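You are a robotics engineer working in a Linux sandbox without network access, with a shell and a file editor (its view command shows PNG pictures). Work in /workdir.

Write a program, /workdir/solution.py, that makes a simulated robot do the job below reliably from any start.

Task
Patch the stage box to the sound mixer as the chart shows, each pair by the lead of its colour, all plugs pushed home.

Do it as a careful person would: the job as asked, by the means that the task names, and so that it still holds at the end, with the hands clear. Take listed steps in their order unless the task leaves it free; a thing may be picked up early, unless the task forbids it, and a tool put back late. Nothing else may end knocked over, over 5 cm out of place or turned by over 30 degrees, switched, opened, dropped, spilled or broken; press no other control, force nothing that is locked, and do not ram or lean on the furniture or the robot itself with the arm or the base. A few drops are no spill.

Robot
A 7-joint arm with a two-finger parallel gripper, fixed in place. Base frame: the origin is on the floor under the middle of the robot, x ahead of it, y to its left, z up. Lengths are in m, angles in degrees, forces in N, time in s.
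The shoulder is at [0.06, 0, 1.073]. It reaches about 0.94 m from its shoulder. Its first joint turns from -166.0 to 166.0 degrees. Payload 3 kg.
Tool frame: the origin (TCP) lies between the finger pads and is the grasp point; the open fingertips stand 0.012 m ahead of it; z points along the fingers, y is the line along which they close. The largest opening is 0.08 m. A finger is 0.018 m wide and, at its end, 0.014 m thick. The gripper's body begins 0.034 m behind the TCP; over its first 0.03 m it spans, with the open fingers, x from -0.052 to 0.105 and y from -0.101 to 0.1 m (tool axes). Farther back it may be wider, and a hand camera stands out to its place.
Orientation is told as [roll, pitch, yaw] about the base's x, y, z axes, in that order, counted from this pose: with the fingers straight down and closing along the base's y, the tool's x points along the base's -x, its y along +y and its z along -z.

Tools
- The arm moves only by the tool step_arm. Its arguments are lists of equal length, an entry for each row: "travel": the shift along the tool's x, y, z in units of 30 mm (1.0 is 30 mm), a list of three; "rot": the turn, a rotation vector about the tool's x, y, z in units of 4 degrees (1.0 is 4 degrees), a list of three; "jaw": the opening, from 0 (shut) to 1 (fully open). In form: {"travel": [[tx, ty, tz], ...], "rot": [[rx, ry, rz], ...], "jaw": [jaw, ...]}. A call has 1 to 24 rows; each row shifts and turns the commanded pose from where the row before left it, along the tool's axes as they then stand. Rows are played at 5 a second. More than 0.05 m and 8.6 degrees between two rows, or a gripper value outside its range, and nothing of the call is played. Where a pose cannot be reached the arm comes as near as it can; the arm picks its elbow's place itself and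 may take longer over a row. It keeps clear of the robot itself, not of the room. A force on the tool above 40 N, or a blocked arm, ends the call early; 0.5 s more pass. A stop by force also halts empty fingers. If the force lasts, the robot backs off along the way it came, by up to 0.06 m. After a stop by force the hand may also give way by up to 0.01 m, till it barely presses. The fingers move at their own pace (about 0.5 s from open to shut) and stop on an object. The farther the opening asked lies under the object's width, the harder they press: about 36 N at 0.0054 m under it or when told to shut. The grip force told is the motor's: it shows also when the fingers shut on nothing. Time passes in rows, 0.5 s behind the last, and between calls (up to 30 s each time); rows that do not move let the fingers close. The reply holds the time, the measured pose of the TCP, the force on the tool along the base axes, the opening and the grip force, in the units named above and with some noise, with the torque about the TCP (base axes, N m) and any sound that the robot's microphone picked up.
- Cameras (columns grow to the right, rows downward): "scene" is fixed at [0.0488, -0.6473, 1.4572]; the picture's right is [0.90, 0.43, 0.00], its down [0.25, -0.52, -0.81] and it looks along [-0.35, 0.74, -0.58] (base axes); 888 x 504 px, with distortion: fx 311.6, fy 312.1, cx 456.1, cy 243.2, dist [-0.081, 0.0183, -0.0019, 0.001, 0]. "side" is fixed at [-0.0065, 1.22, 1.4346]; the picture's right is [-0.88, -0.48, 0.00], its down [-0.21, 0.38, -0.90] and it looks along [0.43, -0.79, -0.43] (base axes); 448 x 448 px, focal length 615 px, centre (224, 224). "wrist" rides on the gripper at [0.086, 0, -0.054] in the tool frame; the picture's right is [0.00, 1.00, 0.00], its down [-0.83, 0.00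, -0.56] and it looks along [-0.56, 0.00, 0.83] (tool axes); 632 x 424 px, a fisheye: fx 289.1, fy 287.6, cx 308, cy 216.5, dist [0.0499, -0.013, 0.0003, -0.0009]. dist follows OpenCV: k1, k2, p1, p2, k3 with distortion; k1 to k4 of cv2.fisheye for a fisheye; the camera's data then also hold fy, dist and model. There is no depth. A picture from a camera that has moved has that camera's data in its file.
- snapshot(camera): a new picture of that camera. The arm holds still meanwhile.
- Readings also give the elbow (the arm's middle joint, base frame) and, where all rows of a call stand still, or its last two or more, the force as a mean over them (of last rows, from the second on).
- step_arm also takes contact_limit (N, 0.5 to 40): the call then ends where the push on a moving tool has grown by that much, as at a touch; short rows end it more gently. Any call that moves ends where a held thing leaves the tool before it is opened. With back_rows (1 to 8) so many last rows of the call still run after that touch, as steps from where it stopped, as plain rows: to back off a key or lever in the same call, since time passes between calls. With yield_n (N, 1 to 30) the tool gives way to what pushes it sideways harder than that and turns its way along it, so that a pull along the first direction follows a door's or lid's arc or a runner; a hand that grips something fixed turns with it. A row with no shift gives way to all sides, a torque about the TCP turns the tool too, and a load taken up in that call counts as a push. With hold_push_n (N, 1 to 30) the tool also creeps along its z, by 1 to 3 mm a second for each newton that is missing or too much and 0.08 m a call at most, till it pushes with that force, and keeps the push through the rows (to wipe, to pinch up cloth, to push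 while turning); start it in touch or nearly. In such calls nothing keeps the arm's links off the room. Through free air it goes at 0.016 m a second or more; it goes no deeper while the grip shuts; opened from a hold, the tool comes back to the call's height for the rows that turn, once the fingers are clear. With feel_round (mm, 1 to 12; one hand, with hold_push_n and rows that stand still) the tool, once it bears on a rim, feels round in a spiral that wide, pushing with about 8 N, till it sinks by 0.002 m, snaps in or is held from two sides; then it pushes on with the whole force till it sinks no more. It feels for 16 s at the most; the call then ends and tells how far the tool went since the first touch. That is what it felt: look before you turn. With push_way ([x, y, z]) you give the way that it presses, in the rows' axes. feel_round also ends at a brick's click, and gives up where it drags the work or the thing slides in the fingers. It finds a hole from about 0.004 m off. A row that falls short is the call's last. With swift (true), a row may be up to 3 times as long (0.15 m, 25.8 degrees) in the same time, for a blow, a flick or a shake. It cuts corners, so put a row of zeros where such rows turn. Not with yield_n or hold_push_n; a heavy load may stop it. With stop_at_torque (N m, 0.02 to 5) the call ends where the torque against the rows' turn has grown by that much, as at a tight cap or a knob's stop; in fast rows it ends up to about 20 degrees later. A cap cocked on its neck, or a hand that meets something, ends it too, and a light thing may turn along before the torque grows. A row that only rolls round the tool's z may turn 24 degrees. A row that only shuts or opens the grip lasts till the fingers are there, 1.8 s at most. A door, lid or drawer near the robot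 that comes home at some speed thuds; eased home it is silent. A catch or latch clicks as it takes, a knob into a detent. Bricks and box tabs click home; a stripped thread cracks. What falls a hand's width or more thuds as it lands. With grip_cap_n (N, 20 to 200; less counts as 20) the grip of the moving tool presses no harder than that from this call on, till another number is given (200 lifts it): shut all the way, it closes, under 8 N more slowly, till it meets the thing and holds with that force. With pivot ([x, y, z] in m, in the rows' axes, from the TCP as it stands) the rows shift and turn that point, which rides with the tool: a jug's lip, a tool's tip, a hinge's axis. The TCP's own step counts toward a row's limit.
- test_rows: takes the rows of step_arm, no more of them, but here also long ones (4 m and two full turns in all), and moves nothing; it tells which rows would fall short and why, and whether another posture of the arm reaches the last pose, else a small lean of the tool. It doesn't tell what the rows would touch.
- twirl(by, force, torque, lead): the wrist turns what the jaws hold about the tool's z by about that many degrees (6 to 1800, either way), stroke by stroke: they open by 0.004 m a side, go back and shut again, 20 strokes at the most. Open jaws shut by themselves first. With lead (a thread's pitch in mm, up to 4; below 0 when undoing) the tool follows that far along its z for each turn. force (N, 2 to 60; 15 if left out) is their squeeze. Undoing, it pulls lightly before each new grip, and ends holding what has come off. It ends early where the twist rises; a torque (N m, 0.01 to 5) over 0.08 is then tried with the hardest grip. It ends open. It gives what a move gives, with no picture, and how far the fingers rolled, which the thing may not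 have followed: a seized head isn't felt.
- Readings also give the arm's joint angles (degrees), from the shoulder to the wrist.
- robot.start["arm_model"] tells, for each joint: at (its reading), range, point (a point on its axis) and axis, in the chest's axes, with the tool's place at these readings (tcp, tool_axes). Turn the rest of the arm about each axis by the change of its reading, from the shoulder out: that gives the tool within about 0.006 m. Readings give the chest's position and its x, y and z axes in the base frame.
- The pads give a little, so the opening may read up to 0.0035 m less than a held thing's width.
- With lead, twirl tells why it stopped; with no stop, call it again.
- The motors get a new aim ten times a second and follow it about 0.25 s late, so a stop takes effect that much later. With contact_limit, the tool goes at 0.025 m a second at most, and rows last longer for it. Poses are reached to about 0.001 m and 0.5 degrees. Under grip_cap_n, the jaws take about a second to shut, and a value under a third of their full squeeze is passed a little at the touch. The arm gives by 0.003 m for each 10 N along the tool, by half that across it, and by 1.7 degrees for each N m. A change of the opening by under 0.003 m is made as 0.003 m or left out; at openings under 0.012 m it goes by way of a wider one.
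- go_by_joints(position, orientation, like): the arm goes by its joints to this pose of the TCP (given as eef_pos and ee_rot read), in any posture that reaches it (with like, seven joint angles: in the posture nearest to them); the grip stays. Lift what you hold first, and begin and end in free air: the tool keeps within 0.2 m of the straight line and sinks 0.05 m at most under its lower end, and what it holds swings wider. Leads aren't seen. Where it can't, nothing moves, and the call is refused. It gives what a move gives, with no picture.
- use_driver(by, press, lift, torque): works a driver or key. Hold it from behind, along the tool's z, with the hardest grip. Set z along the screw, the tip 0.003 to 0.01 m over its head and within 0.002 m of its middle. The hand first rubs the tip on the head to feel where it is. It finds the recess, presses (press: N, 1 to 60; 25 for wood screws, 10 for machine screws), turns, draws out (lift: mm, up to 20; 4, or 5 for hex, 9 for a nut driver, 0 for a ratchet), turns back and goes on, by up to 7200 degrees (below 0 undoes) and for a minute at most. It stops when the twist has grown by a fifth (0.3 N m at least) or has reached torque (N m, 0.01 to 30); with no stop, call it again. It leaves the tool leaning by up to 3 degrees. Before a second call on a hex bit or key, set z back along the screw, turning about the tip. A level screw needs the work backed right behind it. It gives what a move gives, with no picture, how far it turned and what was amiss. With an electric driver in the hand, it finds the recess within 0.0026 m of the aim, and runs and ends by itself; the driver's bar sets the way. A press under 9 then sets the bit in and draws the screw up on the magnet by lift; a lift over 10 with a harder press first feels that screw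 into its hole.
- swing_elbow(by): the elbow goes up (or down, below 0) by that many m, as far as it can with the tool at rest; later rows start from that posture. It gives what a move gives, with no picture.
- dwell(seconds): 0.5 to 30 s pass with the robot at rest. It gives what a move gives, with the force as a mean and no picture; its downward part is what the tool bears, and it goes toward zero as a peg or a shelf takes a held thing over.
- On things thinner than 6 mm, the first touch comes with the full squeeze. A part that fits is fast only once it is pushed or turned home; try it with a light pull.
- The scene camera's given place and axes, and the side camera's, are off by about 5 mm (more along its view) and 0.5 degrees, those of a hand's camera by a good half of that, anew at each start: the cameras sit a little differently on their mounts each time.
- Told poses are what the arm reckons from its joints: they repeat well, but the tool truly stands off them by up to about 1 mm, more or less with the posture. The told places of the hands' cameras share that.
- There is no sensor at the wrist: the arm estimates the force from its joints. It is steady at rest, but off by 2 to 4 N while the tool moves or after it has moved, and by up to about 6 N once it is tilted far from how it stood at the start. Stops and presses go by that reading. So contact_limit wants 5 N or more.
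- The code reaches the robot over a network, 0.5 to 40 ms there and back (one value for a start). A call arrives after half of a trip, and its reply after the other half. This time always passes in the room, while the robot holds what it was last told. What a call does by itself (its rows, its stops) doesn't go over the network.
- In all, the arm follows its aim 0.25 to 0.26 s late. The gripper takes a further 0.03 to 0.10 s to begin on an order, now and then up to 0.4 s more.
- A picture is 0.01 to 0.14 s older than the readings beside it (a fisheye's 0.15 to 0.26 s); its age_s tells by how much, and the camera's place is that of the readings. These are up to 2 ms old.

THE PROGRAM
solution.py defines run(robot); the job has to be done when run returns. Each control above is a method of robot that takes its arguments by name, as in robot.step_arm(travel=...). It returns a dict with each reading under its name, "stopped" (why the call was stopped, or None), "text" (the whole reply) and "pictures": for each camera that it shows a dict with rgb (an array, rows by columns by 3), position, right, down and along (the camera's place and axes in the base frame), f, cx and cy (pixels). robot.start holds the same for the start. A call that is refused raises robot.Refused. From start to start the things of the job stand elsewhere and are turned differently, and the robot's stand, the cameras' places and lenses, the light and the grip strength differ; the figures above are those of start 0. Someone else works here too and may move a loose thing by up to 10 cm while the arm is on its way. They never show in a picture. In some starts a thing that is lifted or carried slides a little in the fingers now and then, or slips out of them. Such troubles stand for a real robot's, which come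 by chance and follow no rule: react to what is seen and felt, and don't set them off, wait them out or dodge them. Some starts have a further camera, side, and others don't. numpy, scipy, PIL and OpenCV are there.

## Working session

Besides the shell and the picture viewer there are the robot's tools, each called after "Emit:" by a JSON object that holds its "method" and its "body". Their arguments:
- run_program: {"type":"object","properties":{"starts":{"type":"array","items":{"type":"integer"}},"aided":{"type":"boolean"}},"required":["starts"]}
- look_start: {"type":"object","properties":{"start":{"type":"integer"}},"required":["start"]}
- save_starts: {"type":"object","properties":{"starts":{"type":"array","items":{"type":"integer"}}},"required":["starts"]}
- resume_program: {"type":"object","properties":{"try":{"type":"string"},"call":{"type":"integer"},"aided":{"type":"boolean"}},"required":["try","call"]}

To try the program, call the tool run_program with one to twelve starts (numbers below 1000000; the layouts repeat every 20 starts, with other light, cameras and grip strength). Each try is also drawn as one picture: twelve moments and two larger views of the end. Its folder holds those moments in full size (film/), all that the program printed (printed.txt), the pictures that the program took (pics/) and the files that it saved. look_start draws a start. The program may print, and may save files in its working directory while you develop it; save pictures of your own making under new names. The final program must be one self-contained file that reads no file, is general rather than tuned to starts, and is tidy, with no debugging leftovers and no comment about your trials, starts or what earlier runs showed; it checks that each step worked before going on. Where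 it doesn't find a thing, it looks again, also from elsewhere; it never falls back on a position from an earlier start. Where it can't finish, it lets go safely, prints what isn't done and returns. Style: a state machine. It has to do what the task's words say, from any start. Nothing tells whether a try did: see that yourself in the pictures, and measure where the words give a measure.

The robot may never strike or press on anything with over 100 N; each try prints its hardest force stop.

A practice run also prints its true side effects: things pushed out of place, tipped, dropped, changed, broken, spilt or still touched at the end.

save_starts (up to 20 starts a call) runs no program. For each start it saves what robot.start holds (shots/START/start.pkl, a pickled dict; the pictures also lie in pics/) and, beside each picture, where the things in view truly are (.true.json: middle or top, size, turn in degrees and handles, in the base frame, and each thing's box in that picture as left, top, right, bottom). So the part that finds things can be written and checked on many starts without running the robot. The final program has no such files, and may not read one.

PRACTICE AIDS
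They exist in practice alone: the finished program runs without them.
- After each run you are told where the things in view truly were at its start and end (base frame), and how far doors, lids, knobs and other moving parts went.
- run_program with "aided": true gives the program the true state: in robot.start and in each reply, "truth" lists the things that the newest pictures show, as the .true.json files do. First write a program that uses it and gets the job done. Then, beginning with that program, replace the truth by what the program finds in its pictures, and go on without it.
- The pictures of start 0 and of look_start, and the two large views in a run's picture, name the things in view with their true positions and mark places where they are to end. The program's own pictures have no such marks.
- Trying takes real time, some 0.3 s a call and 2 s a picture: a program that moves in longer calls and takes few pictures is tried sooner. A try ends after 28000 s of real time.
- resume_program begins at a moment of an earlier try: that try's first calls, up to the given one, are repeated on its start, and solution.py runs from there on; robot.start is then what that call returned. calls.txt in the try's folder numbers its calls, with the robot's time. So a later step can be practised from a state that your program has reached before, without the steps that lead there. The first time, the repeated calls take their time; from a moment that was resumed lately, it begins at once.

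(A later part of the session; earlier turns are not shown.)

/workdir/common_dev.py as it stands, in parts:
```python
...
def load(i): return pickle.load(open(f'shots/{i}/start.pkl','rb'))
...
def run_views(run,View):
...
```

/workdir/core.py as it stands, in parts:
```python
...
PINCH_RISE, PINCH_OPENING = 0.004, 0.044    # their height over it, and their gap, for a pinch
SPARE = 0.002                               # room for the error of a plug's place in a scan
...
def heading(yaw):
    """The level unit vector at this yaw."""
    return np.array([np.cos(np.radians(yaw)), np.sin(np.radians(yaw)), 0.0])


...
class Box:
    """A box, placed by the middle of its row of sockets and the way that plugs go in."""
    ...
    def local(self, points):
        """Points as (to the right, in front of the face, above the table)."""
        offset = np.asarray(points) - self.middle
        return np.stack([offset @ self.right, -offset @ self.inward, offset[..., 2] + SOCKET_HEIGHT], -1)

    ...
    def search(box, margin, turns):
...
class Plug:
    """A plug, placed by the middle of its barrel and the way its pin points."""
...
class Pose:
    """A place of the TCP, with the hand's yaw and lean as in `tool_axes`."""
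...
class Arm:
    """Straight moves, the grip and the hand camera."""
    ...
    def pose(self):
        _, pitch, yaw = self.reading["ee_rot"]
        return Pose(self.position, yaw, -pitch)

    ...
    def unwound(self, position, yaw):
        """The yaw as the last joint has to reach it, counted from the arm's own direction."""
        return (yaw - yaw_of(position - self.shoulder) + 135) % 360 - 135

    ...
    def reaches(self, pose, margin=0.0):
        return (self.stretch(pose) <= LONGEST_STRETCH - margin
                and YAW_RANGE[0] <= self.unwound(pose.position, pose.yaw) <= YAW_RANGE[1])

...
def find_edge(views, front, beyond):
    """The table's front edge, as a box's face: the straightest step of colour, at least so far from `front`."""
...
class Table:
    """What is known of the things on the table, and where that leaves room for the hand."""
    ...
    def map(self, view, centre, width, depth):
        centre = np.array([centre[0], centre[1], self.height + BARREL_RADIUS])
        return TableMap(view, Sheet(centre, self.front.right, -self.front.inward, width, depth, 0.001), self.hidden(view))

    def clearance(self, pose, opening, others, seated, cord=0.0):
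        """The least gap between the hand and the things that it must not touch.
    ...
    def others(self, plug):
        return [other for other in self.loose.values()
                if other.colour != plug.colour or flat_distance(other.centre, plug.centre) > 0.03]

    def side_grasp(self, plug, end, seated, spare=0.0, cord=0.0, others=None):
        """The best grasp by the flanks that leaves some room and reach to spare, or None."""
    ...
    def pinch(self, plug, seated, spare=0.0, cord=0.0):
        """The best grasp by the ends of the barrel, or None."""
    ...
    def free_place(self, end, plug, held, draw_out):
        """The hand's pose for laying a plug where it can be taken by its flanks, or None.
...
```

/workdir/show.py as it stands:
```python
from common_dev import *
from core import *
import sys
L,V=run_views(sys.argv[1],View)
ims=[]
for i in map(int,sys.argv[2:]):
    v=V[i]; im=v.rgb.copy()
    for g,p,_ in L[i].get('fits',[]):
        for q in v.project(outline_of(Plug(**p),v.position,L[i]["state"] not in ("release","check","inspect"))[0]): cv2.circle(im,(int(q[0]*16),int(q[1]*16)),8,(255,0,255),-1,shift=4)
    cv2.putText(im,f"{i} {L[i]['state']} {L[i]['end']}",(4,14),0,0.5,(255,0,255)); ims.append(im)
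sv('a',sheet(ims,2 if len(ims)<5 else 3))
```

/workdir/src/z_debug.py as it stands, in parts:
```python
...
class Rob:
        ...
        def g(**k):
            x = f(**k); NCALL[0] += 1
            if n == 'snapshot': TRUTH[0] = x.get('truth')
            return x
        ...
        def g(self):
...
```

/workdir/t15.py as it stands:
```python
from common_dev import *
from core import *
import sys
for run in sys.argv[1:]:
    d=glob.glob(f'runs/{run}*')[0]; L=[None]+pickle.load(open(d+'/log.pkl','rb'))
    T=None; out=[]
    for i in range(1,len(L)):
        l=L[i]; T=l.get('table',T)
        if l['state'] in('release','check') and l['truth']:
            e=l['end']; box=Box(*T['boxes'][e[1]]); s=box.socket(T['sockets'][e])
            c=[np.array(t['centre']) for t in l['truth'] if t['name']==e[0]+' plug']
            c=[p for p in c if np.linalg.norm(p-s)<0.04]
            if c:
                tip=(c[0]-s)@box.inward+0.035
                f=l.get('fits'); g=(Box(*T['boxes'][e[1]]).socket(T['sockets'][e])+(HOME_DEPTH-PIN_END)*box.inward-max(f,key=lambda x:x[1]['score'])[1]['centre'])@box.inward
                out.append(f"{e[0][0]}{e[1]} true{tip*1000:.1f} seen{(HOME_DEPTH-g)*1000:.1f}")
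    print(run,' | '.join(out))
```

Emit:
{"method": "run_program", "body": {"starts": [0,3], "aided": true}}

```text
start 0: the program ran to its end; ended at 667 s after 535 calls; force stops 0; side effects: none; picture: runs/011_start0/film.png
truly, at the start (base frame, m): red lead middle [0.538, 0.246, 0.743]; red plug middle [0.546, 0.536, 0.747], turned 178.0 degrees; red plug middle [0.531, -0.044, 0.747], turned -2.0 degrees; yellow lead middle [0.421, 0.11, 0.743]; yellow plug middle [0.43, 0.4, 0.747], turned 176.0 degrees; yellow plug middle [0.412, -0.18, 0.747], turned 2.0 degrees; green lead middle [0.611, 0.271, 0.743]; green plug middle [0.619, 0.561, 0.747], turned 177.0 degrees; green plug middle [0.617, -0.018, 0.747], turned 5.0 degrees; blue lead middle [0.468, 0.087, 0.744]; blue plug middle [0.481, 0.376, 0.747], turned 0.0 degrees; blue plug middle [0.459, -0.202, 0.747], turned -177.0 degrees; white lead middle [0.583, 0.093, 0.743]; white plug middle [0.604, 0.382, 0.747], turned -3.0 degrees; white plug middle [0.558, -0.196, 0.747], turned 175.0 degrees; orange lead middle [0.461, 0.205, 0.744]
truly, at the end (base frame, m): red lead middle [0.507, 0.256, 0.754]; red plug middle [0.632, 0.432, 0.78], turned -85.0 degrees; red plug middle [0.634, 0.081, 0.78], turned 98.0 degrees; yellow lead middle [0.492, 0.251, 0.757]; yellow plug middle [0.636, 0.392, 0.78], turned -73.0 degrees; yellow plug middle [0.633, 0.121, 0.78], turned 94.0 degrees; green lead middle [0.558, 0.207, 0.753]; green plug middle [0.639, 0.352, 0.78], turned 96.0 degrees; green plug middle [0.631, -0.032, 0.747], turned -6.0 degrees; blue lead middle [0.509, 0.131, 0.761]; blue plug middle [0.643, 0.313, 0.78], turned -84.0 degrees; blue plug middle [0.635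, -0.039, 0.78], turned -89.0 degrees; white lead middle [0.563, 0.124, 0.756]; white plug middle [0.647, 0.273, 0.78], turned 92.0 degrees; white plug middle [0.634, 0.041, 0.78], turned -86.0 degrees; orange lead middle [0.469, 0.157, 0.753]
Not done: the green lead is not home in the mixer.
Not done: the orange lead is not home in the mixer.
dry0 y1 o0 r1 mow0 w0 b0 mog1 mog1 w1 mog0 g0 b1 y0 r0 | pics 100 calls 535 cpu 37

start 3: the program ran to its end; ended at 917 s after 687 calls; force stops 0; side effects: none; picture: runs/011_start3/film.png
truly, at the start (base frame, m): red lead middle [0.422, 0.549, 0.743]; red plug middle [0.224, 0.761, 0.747], turned -137.0 degrees; red plug middle [0.621, 0.339, 0.747], turned 44.0 degrees; yellow lead middle [0.416, 0.385, 0.743]; yellow plug middle [0.204, 0.583, 0.747], turned -135.0 degrees; yellow plug middle [0.628, 0.188, 0.747], turned 51.0 degrees; green lead middle [0.459, 0.566, 0.743]; green plug middle [0.258, 0.775, 0.747], turned -137.0 degrees; green plug middle [0.661, 0.358, 0.747], turned 45.0 degrees; blue lead middle [0.475, 0.431, 0.744]; blue plug middle [0.255, 0.62, 0.747], turned 44.0 degrees; blue plug middle [0.689, 0.236, 0.747], turned -132.0 degrees; white lead middle [0.539, 0.449, 0.743]; white plug middle [0.339, 0.659, 0.747], turned 53.0 degrees; white plug middle [0.74, 0.24, 0.747], turned 56.0 degrees; orange lead middle [0.387, 0.49, 0.743]
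truly, at the end (base frame, m): red lead middle [0.396, 0.515, 0.755]; red plug middle [0.369, 0.721, 0.78], turned -31.0 degrees; red plug middle [0.6, 0.471, 0.78], turned 135.0 degrees; yellow lead middle [0.388, 0.494, 0.757]; yellow plug middle [0.402, 0.698, 0.78], turned -33.0 degrees; yellow plug middle [0.572, 0.501, 0.78], turned -65.0 degrees; green lead middle [0.476, 0.491, 0.752]; green plug middle [0.434, 0.675, 0.78], turned 143.0 degrees; green plug middle [0.703, 0.359, 0.747], turned -137.0 degrees; blue lead middle [0.482, 0.423, 0.759]; blue plug middle [0.467, 0.651, 0.78], turned -35.0 degrees; blue plug middle [0.682, 0.384, 0.78], turned -47.0 degrees; white lead middle [0.535, 0.455, 0.759]; white plug middle [0.5, 0.628, 0.78], turned -33.0 degrees; white plug middle [0.627, 0.442, 0.78], turned -46.0 degrees; orange lead middle [0.521, 0.383, 0.758]
Not done: the green lead is not home in the mixer.
dry0 y1 dro1 o0 mor1 r1 mow0 w0 b0 w1 drg1 drg1 mog0 g0 y0 mog1 mog1 b1 o1 r0 | pics 138 calls 687 cpu 63
```

```bash
cd /workdir; cat > tr.sh <<'E'
#!/bin/bash
# compact trace: tr.sh RUN [from-line count]
grep -E "^(pick_up|move_aside|press|put_back|inspect|wind_up|Traceback)|^   [a-z][01]:|place|untwist|edge|SHORT|stop=stopped|track" runs/$1*/trace.txt | sed -E 's/:[01]\.[0-9]+\(/(/g; s/ call[0-9]+ t[0-9]+//; s/; the commanded.*//' | cut -c1-${2:-220}
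E
chmod +x tr.sh; ./tr.sh 011_start0 | uniq; python t15.py 011_start0 011_start3
```

```text
  untwist [-107.4, 22.2, 103.5, 140.9, -19.6, 29.8, -23.2] [3.6, -5.6, -5.7, 140.8, 21.1, 30.1, -52.1] 3.9 None
  untwist [115.2, 17.9, -106.9, 140.9, 9.2, 29.1, 32.9] [-3.9, -5.4, 10.9, 140.2, -21.3, 31.0, 54.7] 4.3 None
   edge 261.0 0.23446758856641736
   r0(-348,102,88) r1(214,106,-90) o0(-297,195,91) o1(200,57,-28) y1(352,223,-89) y0(-209,215,88) g0(-375,30,87) g1(186,23,-86) b0(-186,165,91) b1(374,176,-85) w1(367,77,-92) w0(-194,41,86)
move_aside ('yellow', 0)
  place True ([-405.2, 155.4], -6, 0)
   r0(-348,102,88) r1(214,106,-90) o0(-297,194,91) o1(199,59,-29) y1(148,225,-87) y0(-407,152,84) g0(-375,30,87) g1(186,24,-83) b0(-185,165,91) b1(374,176,-87) w0(-196,43,87) w1(367,77,-92)
pick_up ('yellow', 1)
   r0(-348,102,88) r1(214,106,-92) o0(-297,195,91) o1(200,59,-32) y0(-398,156,81) g0(-375,30,86) g1(186,24,-85) b0(-185,164,91) b1(374,176,-85) w0(-195,44,87) w1(366,76,-94)
pick_up ('orange', 0)
  {'contact_limit': 10} F[1.3, -1.0, 1.1] op0.0124 rot[-0.1, -0.6, 5.4] heard=None stop=stopped in row 11: the force on the tool changed by as much as was asked
  {'hold_push_n': 10, 'feel_round': 4, 'push_way': [-0.9999450460738739, -0.000478307665138854, 0.010472633579756217]} F[3.9, 1.1, 0.0] op0.0126 rot[0.0, -1.0, 5.5] heard=None stop=stopped in row 3: it sank and bears aga
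  track [[-0.1, -0.8], [-0.1, -0.8]]
   r0(-348,102,87) r1(214,106,-86) o1(202,60,-34) y0(-397,156,77) g0(-376,30,86) g1(186,24,-85) b0(-186,164,91) b1(374,176,-87) w0(-195,43,87) w1(366,77,-92)
pick_up ('red', 1)
   r0(-357,103,88) o1(68,63,17) y0(-397,156,77) g0(-375,30,86) g1(186,23,-88) b0(-182,174,92) b1(367,188,-75) w0(-194,43,88) w1(366,76,-92)
move_aside ('white', 0)
  place False ([-177.2, 122.0], 5, 18)
   r0(-356,103,85) o1(70,63,31) y0(-397,157,77) g0(-375,30,88) g1(186,23,-90) b0(-181,172,89) b1(367,185,-75) w1(375,76,-94) w0(-178,117,100)
pick_up ('white', 0)
   r0(-356,104,84) o1(70,64,32) y0(-397,156,77) g0(-375,30,87) g1(186,23,-89) b0(-181,170,89) b1(367,185,-75) w1(379,74,-101)
pick_up ('blue', 0)
   r0(-356,104,84) o1(70,65,33) y0(-396,157,79) g0(-375,30,86) g1(186,23,-89) b1(336,194,-81) w1(379,75,-99)
move_aside ('green', 1)
  place False None
   r0(-357,104,84) o1(69,64,33) y0(-397,157,79) g0(-376,30,86) g1(186,23,-87) b1(336,194,-81) w1(379,75,-99)
move_aside ('green', 1)
  place False None
   r0(-357,104,85) o1(70,64,32) y0(-396,157,78) g0(-375,31,88) g1(186,23,-89) b1(336,194,-81) w1(379,74,-99)
pick_up ('white', 1)
   r0(-357,104,84) y0(-396,157,79) g0(-372,14,85) b1(336,194,-81)
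move_aside ('green', 0)
  place False ([-335.0, 200.1], 19, 24)
   r0(-357,103,85) o1(69,65,32) y0(-396,157,79) g0(-337,192,107) b1(336,194,-81)
pick_up ('green', 0)
  track [[-0.3, -1.3], [-0.3, -1.3]]
   r0(-357,104,85) o1(67,65,35) y0(-393,161,76) g1(200,9,-92) b1(336,194,-81)
pick_up ('blue', 1)
  track [[-1.0, 0.0], [-1.0, 0.4]]
   r0(-358,105,83) o1(67,65,33) y0(-393,161,75)
pick_up ('yellow', 0)
  track [[0.9, -0.5], [0.9, -0.5]]
   r0(-356,103,84) o1(67,64,29)
pick_up ('red', 0)
   o1(68,62,27)
   o1(68,62,26)
   o1(68,62,27)
inspect ('orange', 1)
wind_up ('orange', 1)
011_start0 y1 true29.8 seen31.1 | r1 true30.1 seen30.7 | w0 true30.0 seen31.8 | b0 true29.7 seen30.2 | w1 true29.5 seen31.0 | g0 true30.5 seen32.0 | b1 true30.2 seen30.3 | y0 true30.0 seen30.4 | r0 true29.2 seen30.1
011_start3 y1 true30.1 seen30.7 | r1 true30.0 seen30.4 | w0 true30.0 seen31.3 | b0 true29.9 seen30.0 | w1 true30.6 seen31.1 | g0 true30.4 seen30.5 | y0 true30.3 seen30.4 | b1 true30.5 seen30.9 | r0 true31.0 seen31.7
```

```bash
cd /workdir && ./tr.sh 011_start3 | uniq | sed -n '8,60p'; cat > pics.py <<'E'
from common_dev import *
import sys
L=pickle.load(open(glob.glob(f'runs/{sys.argv[1]}*')[0]+'/log.pkl','rb')); last=None; o=''
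for i,l in enumerate(L,1):
    k=l['state'][:4]+(f"{l['end'][0][0]}{l['end'][1]}" if l['end'] and l['state'] in('pick_up','move_aside','check') else '')
    if k!=last: o+=f" {k}:{i}"
    last=k
print(o)
E
python pics.py 011_start0; python pics.py 011_start3
```

```text
   r1(200,77,-86) r0(-362,118,93) o1(225,162,-85) o0(-337,160,91) y0(-378,228,91) g0(-351,83,95) g1(209,34,-83) b0(-232,179,97) b1(323,85,-79) w0(-208,92,91) w1(352,46,-84)
move_aside ('orange', 1)
  place True ([429.9, 109.9], 5, 0)
   r1(200,77,-85) r0(-362,118,93) o0(-126,154,95) o1(433,109,-82) y0(-378,227,92) g1(209,34,-86) g0(-350,83,93) b0(-232,180,95) b1(323,85,-79) w0(-208,96,103) w1(352,47,-84)
pick_up ('orange', 0)
   r1(199,77,-85) r0(-362,119,92) o1(440,110,-80) y0(-378,228,91) g1(209,34,-86) g0(-351,83,95) b0(-230,182,95) b1(324,88,-77) w0(-210,91,84) w1(352,47,-84)
move_aside ('red', 1)
  place False ([192.8, 162.8], -4, 0)
   r1(199,163,-109) r0(-347,118,95) o1(439,110,-77) y0(-378,227,90) g0(-351,83,93) g1(209,34,-83) b0(-229,183,91) b1(325,90,-76) w0(-210,91,85) w1(352,47,-84)
pick_up ('red', 1)
  {'contact_limit': 10} F[0.5, -0.1, 1.4] op0.0128 rot[0.2, -4.1, 43.2] heard=None stop=stopped in row 7: the force on the tool changed by as much as was asked
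  {'hold_push_n': 10, 'feel_round': 4, 'push_way': [-0.9974382237786837, -0.002514824290936235, 0.0714889180503537]} F[2.1, 0.4, 0.0] op0.0128 rot[0.2, -1.5, 42.9] heard=None stop=stopped in row 3: it sank and bears agai
  track [[0.2, 0.7], [0.2, 0.7]]
   r0(-362,127,96) o1(434,111,-78) y0(-377,227,90) g1(209,34,-86) g0(-350,83,95) b0(-230,183,91) b1(325,89,-77) w0(-207,91,85) w1(352,46,-84)
move_aside ('white', 0)
  place False ([-203.4, 136.8], 6, 0)
   r0(-362,126,97) o1(433,111,-78) y0(-378,227,93) g0(-350,83,92) g1(209,34,-83) b0(-230,182,91) b1(325,89,-78) w0(-203,137,99) w1(351,48,-84)
pick_up ('white', 0)
  track [[0.8, -0.3], [0.8, -0.3]]
   r0(-362,126,97) o1(433,111,-79) y0(-378,227,92) g1(210,34,-86) g0(-350,83,92) b0(-230,183,95) b1(325,89,-79) w1(371,45,-89)
pick_up ('blue', 0)
  {'contact_limit': 15} F[1.3, -0.5, -0.7] op0.0128 rot[-0.2, -2.7, 54.9] heard=None stop=stopped in row 7: the force on the tool changed by as much as was asked
   r0(-362,126,97) o1(433,110,-79) y0(-377,227,90) g1(209,35,-86) g0(-351,83,92) b1(347,84,-82) w1(371,45,-89)
pick_up ('white', 1)
  {'contact_limit': 15} F[0.8, 1.3, 0.1] op0.0128 rot[-0.1, -1.7, 43.5] heard=None stop=stopped in row 7: the force on the tool changed by as much as was asked
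   r0(-364,125,97) o1(433,111,-77) y0(-377,228,89) g0(-351,83,93) g1(207,11,-86) b1(347,83,-83)
move_aside ('green', 1)
   r0(-364,125,97) o1(433,111,-77) y0(-378,227,91) g0(-350,83,93) g1(207,11,-86) b1(347,83,-81)
move_aside ('green', 1)
   r0(-364,124,99) o1(433,111,-79) y0(-377,227,91) g0(-350,83,93) g1(207,12,-86) b1(347,84,-81)
move_aside ('green', 0)
  place False ([-338.6, 175.0], 15, 10)
   r0(-365,125,99) o1(433,110,-79) y0(-377,227,91) g0(-341,172,103) g1(193,7,-82) b1(347,84,-81)
pick_up ('green', 0)
   r0(-364,125,97) o1(433,111,-80) y0(-377,227,91) g1(226,5,-91) b1(347,84,-81)
pick_up ('yellow', 0)
   r0(-365,125,99) o1(433,111,-77) g1(226,5,-90) b1(346,84,-83)
move_aside ('green', 1)
   r0(-364,125,98) o1(433,111,-77) g1(227,5,-91) b1(347,84,-81)
move_aside ('green', 1)
   r0(-364,125,97) o1(433,111,-79) g1(226,5,-92) b1(347,83,-84)
pick_up ('blue', 1)
  {'contact_limit': 15} F[-1.8, 1.0, 2.3] op0.0128 rot[0.1, -3.1, 43.1] heard=None stop=stopped in row 7: the force on the tool changed by as much as was asked
   r0(-364,125,98) o1(433,111,-78)
pick_up ('orange', 1)
  track [[0.5, -0.5], [0.5, -0.9]]
   r0(-365,124,99)
pick_up ('red', 0)
  {'contact_limit': 15} F[2.3, 3.1, -2.7] op0.0128 rot[0.1, -3.8, 54.9] heard=None stop=stopped in row 8: the force on the tool changed by as much as was asked
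  track [[-0.8, -0.6], [-0.8, -0.2]]
  track [[-0.1, -1.7], [-0.1, 1.4]]
  track [[0.7, 1.9], [0.7, -1.2]]
inspect ('red', 0)
 look:1 surv:3 stud:11 scan:12 movey0:14 scan:15 picky1:17 aim:19 checy1:20 scan:21 picko0:23 aim:25 checo0:26 scan:27 pickr1:29 aim:31 checr1:32 scan:33 movew0:35 scan:36 pickw0:38 aim:40 checw0:41 scan:42 pickb0:44 aim:46 checb0:47 scan:48 moveg1:50 scan:51 moveg1:53 scan:54 pickw1:56 aim:58 checw1:59 scan:60 moveg0:62 scan:63 pickg0:65 aim:67 checg0:68 scan:69 pickb1:71 aim:73 checb1:74 scan:75 picky0:77 aim:79 checy0:80 scan:81 pickr0:83 aim:85 checr0:86 scan:87 insp:95
 look:1 surv:3 stud:11 scan:12 movey0:14 scan:15 picky1:17 aim:19 checy1:20 scan:21 moveo1:23 scan:24 picko0:26 aim:28 checo0:29 scan:30 mover1:32 scan:33 pickr1:35 aim:37 checr1:38 scan:39 movew0:41 scan:42 pickw0:44 aim:46 checw0:47 scan:48 pickb0:50 aim:52 checb0:53 scan:54 pickw1:56 aim:58 checw1:59 scan:60 moveg1:62 scan:63 moveg1:65 scan:66 moveg0:68 scan:69 pickg0:71 aim:73 checg0:74 scan:75 picky0:77 aim:79 checy0:80 scan:81 moveg1:83 scan:84 moveg1:86 scan:87 pickb1:89 aim:91 checb1:92 scan:93 picko1:95 aim:97 checo1:98 scan:99 pickr0:101 aim:103 checr0:104 scan:105 insp:133
```

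```bash
cd /workdir && python show.py 011_start0 27 33 49 && cp view/a.png view/b.png && python show.py 011_start3 55 61 62 && python - <<'E'
import cv2,numpy as np
a=cv2.imread('view/b.png');b=cv2.imread('view/a.png')
t=[a[:424,:632],a[:424,632:],a[424:,:632],b[:424,:632],b[:424,632:],b[424:,:632]]
cv2.imwrite('view/a.png',np.vstack([np.hstack(t[:3]),np.hstack(t[3:])]))
E
```

```text
(no output)
```

View /workdir/view/a.png

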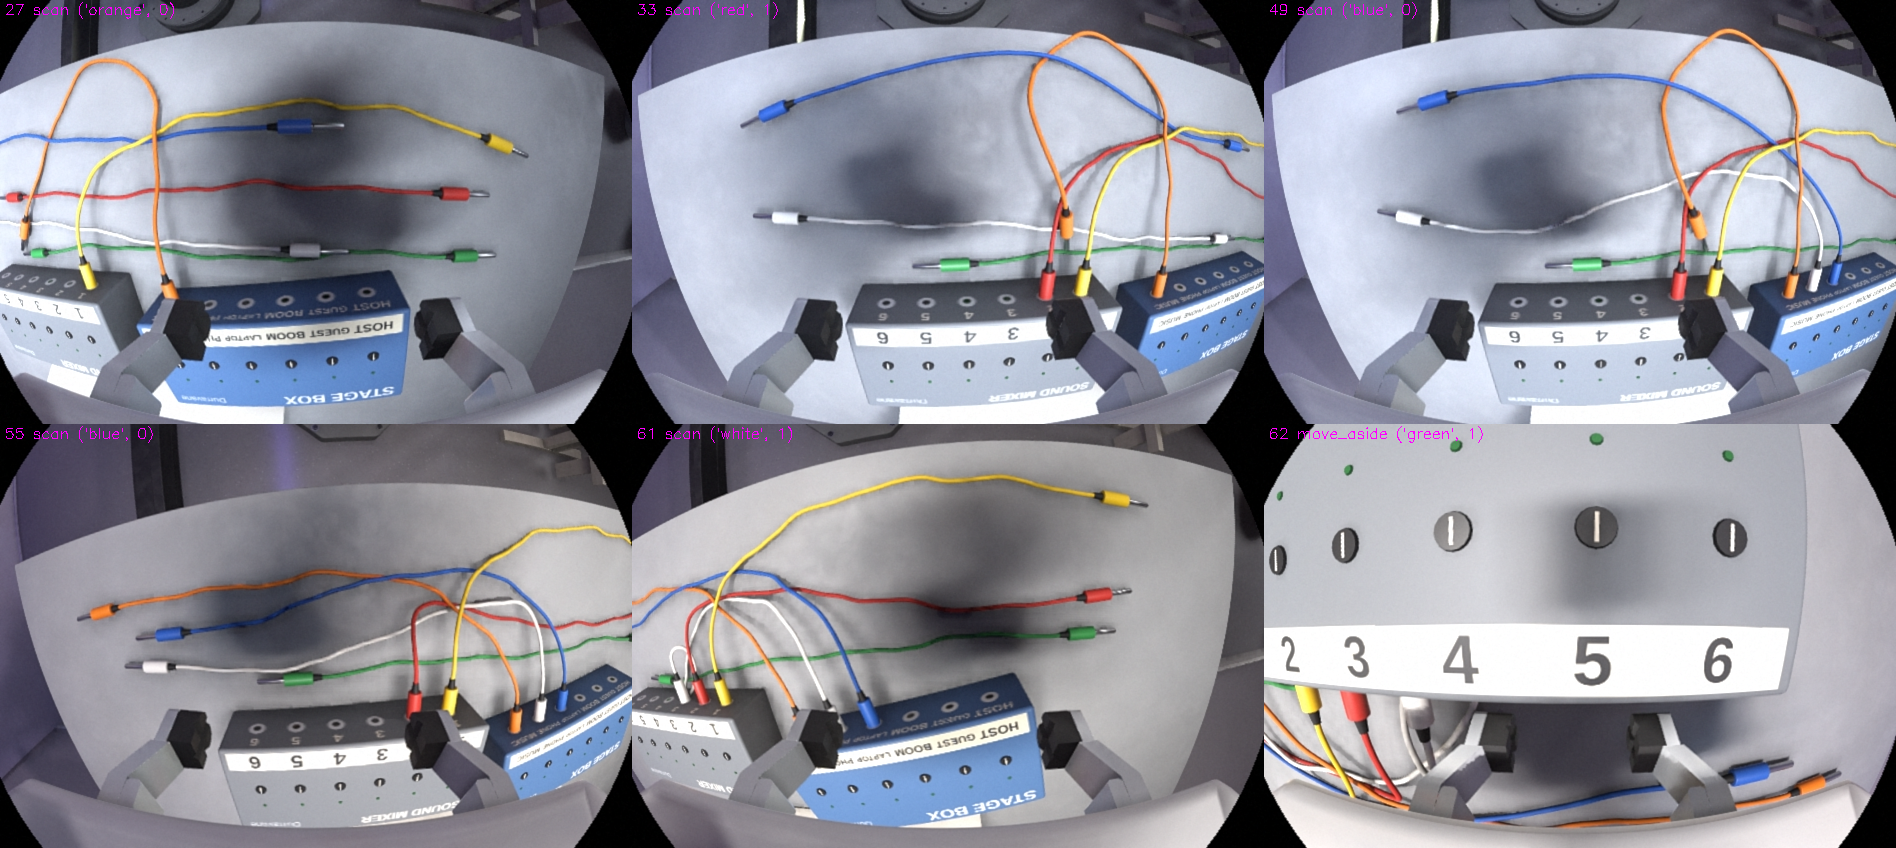

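```bash
cd /workdir && cat >> common_dev.py <<'E'

def rebuild(run,i):
    """Table as it was after the scan that ended with picture i."""
    import core
    L,V=run_views(run,core.View); k=int(re.search(r'start(\d+)',glob.glob(f'/workdir/runs/{run}*')[0]).group(1))
    class R: start=load(k%20); Refused=Exception
    arm=core.Arm(R); arm.reading=L[i]['reading']; t=L[i]['table']
    T=core.Table(arm,[core.Box(*b) for b in t['boxes']],None); T.sockets=t['sockets']; T.seated=t['seated']
    T.loose={e:core.Plug(**p) for e,p in t['loose'].items()}
    j=i
    while L[j]['state']=='scan':
        v=V[j]; a=np.sign(T.front.local(v.position)[0])*0.2
        T.maps.append(T.map(v,T.front.middle+a*T.front.right-0.14*T.front.inward,0.56,0.42)); j-=1
    f=[n for n in range(1,len(L)) if L[n]['state']=='scan'][:2]
    T.edge=core.find_edge([V[n] for n in f],T.front,0.18)
    return L,V,T
E
python - <<'E'
from common_dev import *
from core import *
import core
L,V,T=rebuild('011_start0',49)
e=('green',1); p=T.loose[e]; g=T.pinch(p,T.seated); print(g.pose,g.room, T.front.local(p.centre))
def held(laid):
    turn = laid.yaw - p.yaw
    offset = Rotation.from_euler("z", turn, degrees=True).apply(g.pose.position - p.centre)
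    return Pose(laid.centre + offset, g.pose.yaw + turn, g.pose.lean)
for a,o in ((0.2,0.15),(0.2,0.13),(0.24,0.14),(0.17,0.15)):
    c=T.front.middle+a*T.front.right-o*T.front.inward; c[2]=p.centre[2]
    laid=Plug('green',c,heading(T.front.yaw-100)); ps=held(laid); ot=T.others(p)
    print(a,o,T.arm.reaches(ps),T.clearance(ps,PINCH_OPENING,ot,T.seated),[bool(T.side_grasp(Plug('green',c,heading(laid.yaw+t)),e,T.seated,SPARE,0,ot)) for t in (0,-15,15)], T.arm.unwound(c,laid.yaw))
print(T.free_place(e,p,held,False))
print(L[50].get('fits'))
E
```

```text
Pose(position=array([ 0.60934297, -0.00888425,  0.76294737]), yaw=-1.4210854715202004e-14, lean=24) 0.004053105853280121 [0.1860087 0.0234822 0.007    ]
0.2 0.15 True 0.010793244981546447 [True, False, True] -98.25214965882992
0.2 0.13 True 0.010793244981546447 [True, False, True] -98.32990706173148
0.24 0.14 True 0.010793244981546447 [True, True, True] -93.10788826398709
0.17 0.15 True 0.010793244981546447 [True, False, True] -102.2542995475822
None
[({'colour': 'green', 'centre': array([ 0.61088621, -0.00888457,  0.74833064]), 'axis': array([-0.01745241, -0.9998477 ,  0.        ]), 'score': 0.8878056904792786}, {'colour': 'green', 'centre': array([ 0.60748715, -0.01026017,  0.75298989]), 'axis': array([-0.02915684, -0.99957152,  0.00257932]), 'score': 0.652120427513609}, array([3.e-03, 3.e-03, 3.e-03, 6.e+00, 3.e+00]))]
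```

```bash
cd /workdir && python show.py 011_start0 50 62 35 53; grep -A4 -E "^move_aside" runs/011_start[03]/trace.txt | grep fit | cut -c22-; grep -B3 -A8 "feel_round" runs/011_start0/trace.txt | cut -c1-420
```

```text
.txt-  fit yellow d[0.4, 1.3, 0.3] yaw-3.6 slope-1.9 z0.7486 s0.95
.txt-  fit yellow d[0.3, 1.1, -0.0] yaw-3.1 slope-0.0 z0.7483 s0.95
.txt-  fit white d[-0.4, -0.1, -0.2] yaw-8.4 slope-2.1 z0.7481 s0.87
.txt-  fit white d[-0.6, 0.2, -0.0] yaw-6.4 slope-0.0 z0.7483 s0.87
.txt-  fit green d[1.4, -3.4, 4.7] yaw-0.7 slope0.1 z0.7530 s0.65
.txt-  fit green d[-0.5, 3.8, -1.0] yaw1.3 slope-4.2 z0.7473 s0.75
.txt-  fit green d[0.1, 2.5, -0.0] yaw-4.5 slope-0.0 z0.7483 s0.72
.txt-  fit green d[-0.3, -3.9, -0.7] yaw0.0 slope-0.9 z0.7476 s0.80
.txt-  fit green d[-0.3, -2.9, -0.0] yaw0.5 slope-0.0 z0.7483 s0.80
.txt-  fit yellow d[-1.0, 1.6, 0.5] yaw-2.4 slope-1.7 z0.7478 s0.98
.txt-  fit yellow d[-1.0, 1.3, 0.0] yaw-1.5 slope-0.0 z0.7472 s0.98
.txt-  fit orange d[1.1, 0.2, -0.2] yaw4.3 slope0.1 z0.7470 s0.94
.txt-  fit orange d[1.1, 0.1, -0.0] yaw4.4 slope-0.0 z0.7472 s0.94
.txt-  fit red d[-1.9, -0.2, 0.9] yaw-5.3 slope-1.6 z0.7481 s0.94
.txt-  fit red d[-1.7, 0.2, 0.0] yaw-5.8 slope-0.0 z0.7472 s0.94
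.txt-  fit white d[-0.6, -1.6, -3.2] yaw-1.1 slope-0.2 z0.7440 s0.82
.txt-  fit white d[-0.3, 0.7, -0.0] yaw0.5 slope0.0 z0.7472 s0.81
.txt-  fit green d[-0.4, -0.5, -0.4] yaw-4.6 slope-0.7 z0.7468 s0.88
.txt-  fit green d[-0.4, -0.2, -0.0] yaw-4.5 slope-0.0 z0.7472 s0.88
  held [-2.0, 0.0, 10.6] [-0.9999 -0.0011  0.0172] hole [-0.0, 0.0, 0.2]
insert ('orange', 0) call119 t154
  call120 t157 {'contact_limit': 10} F[1.3, -1.0, 1.1] op0.0124 rot[-0.1, -0.6, 5.4] heard=None stop=stopped in row 11: the force on the tool changed by as much as was asked; the commanded pose now lies on the row's line, as far along as the tool got 
  call121 t160 {'hold_push_n': 10, 'feel_round': 4, 'push_way': [-0.9999450460738739, -0.000478307665138854, 0.010472633579756217]} F[3.9, 1.1, 0.0] op0.0126 rot[0.0, -1.0, 5.5] heard=None stop=stopped in row 3: it sank and bears again, or is held from two sides; the commanded pose is now the measured one 
  call122 t161 {'contact_limit': 15} F[-6.7, -1.4, 4.7] op0.0126 rot[-0.1, -0.8, 5.4] heard=None stop=None 
  push from 19.5 way 14.0: 0.9/8 1.3/10 1.7/12 3.4/12 4.2/12 6.2/12 6.8/12 8.4/13 9.3/13 11.1/13* 11.6/13 11.8/15 11.9/20 grip 36.1
release ('orange', 0) call135 t170
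check ('orange', 0) call137 t173
  pic 26
  fit orange d[3.7, -0.2, 0.6] yaw0.3 slope0.1 z0.7819 s0.97
  fit orange d[7.1, -0.3, 0.5] yaw-0.4 slope0.1 z0.7819 s0.57
  gap ('orange', 0) -0.7 heard=snap
```

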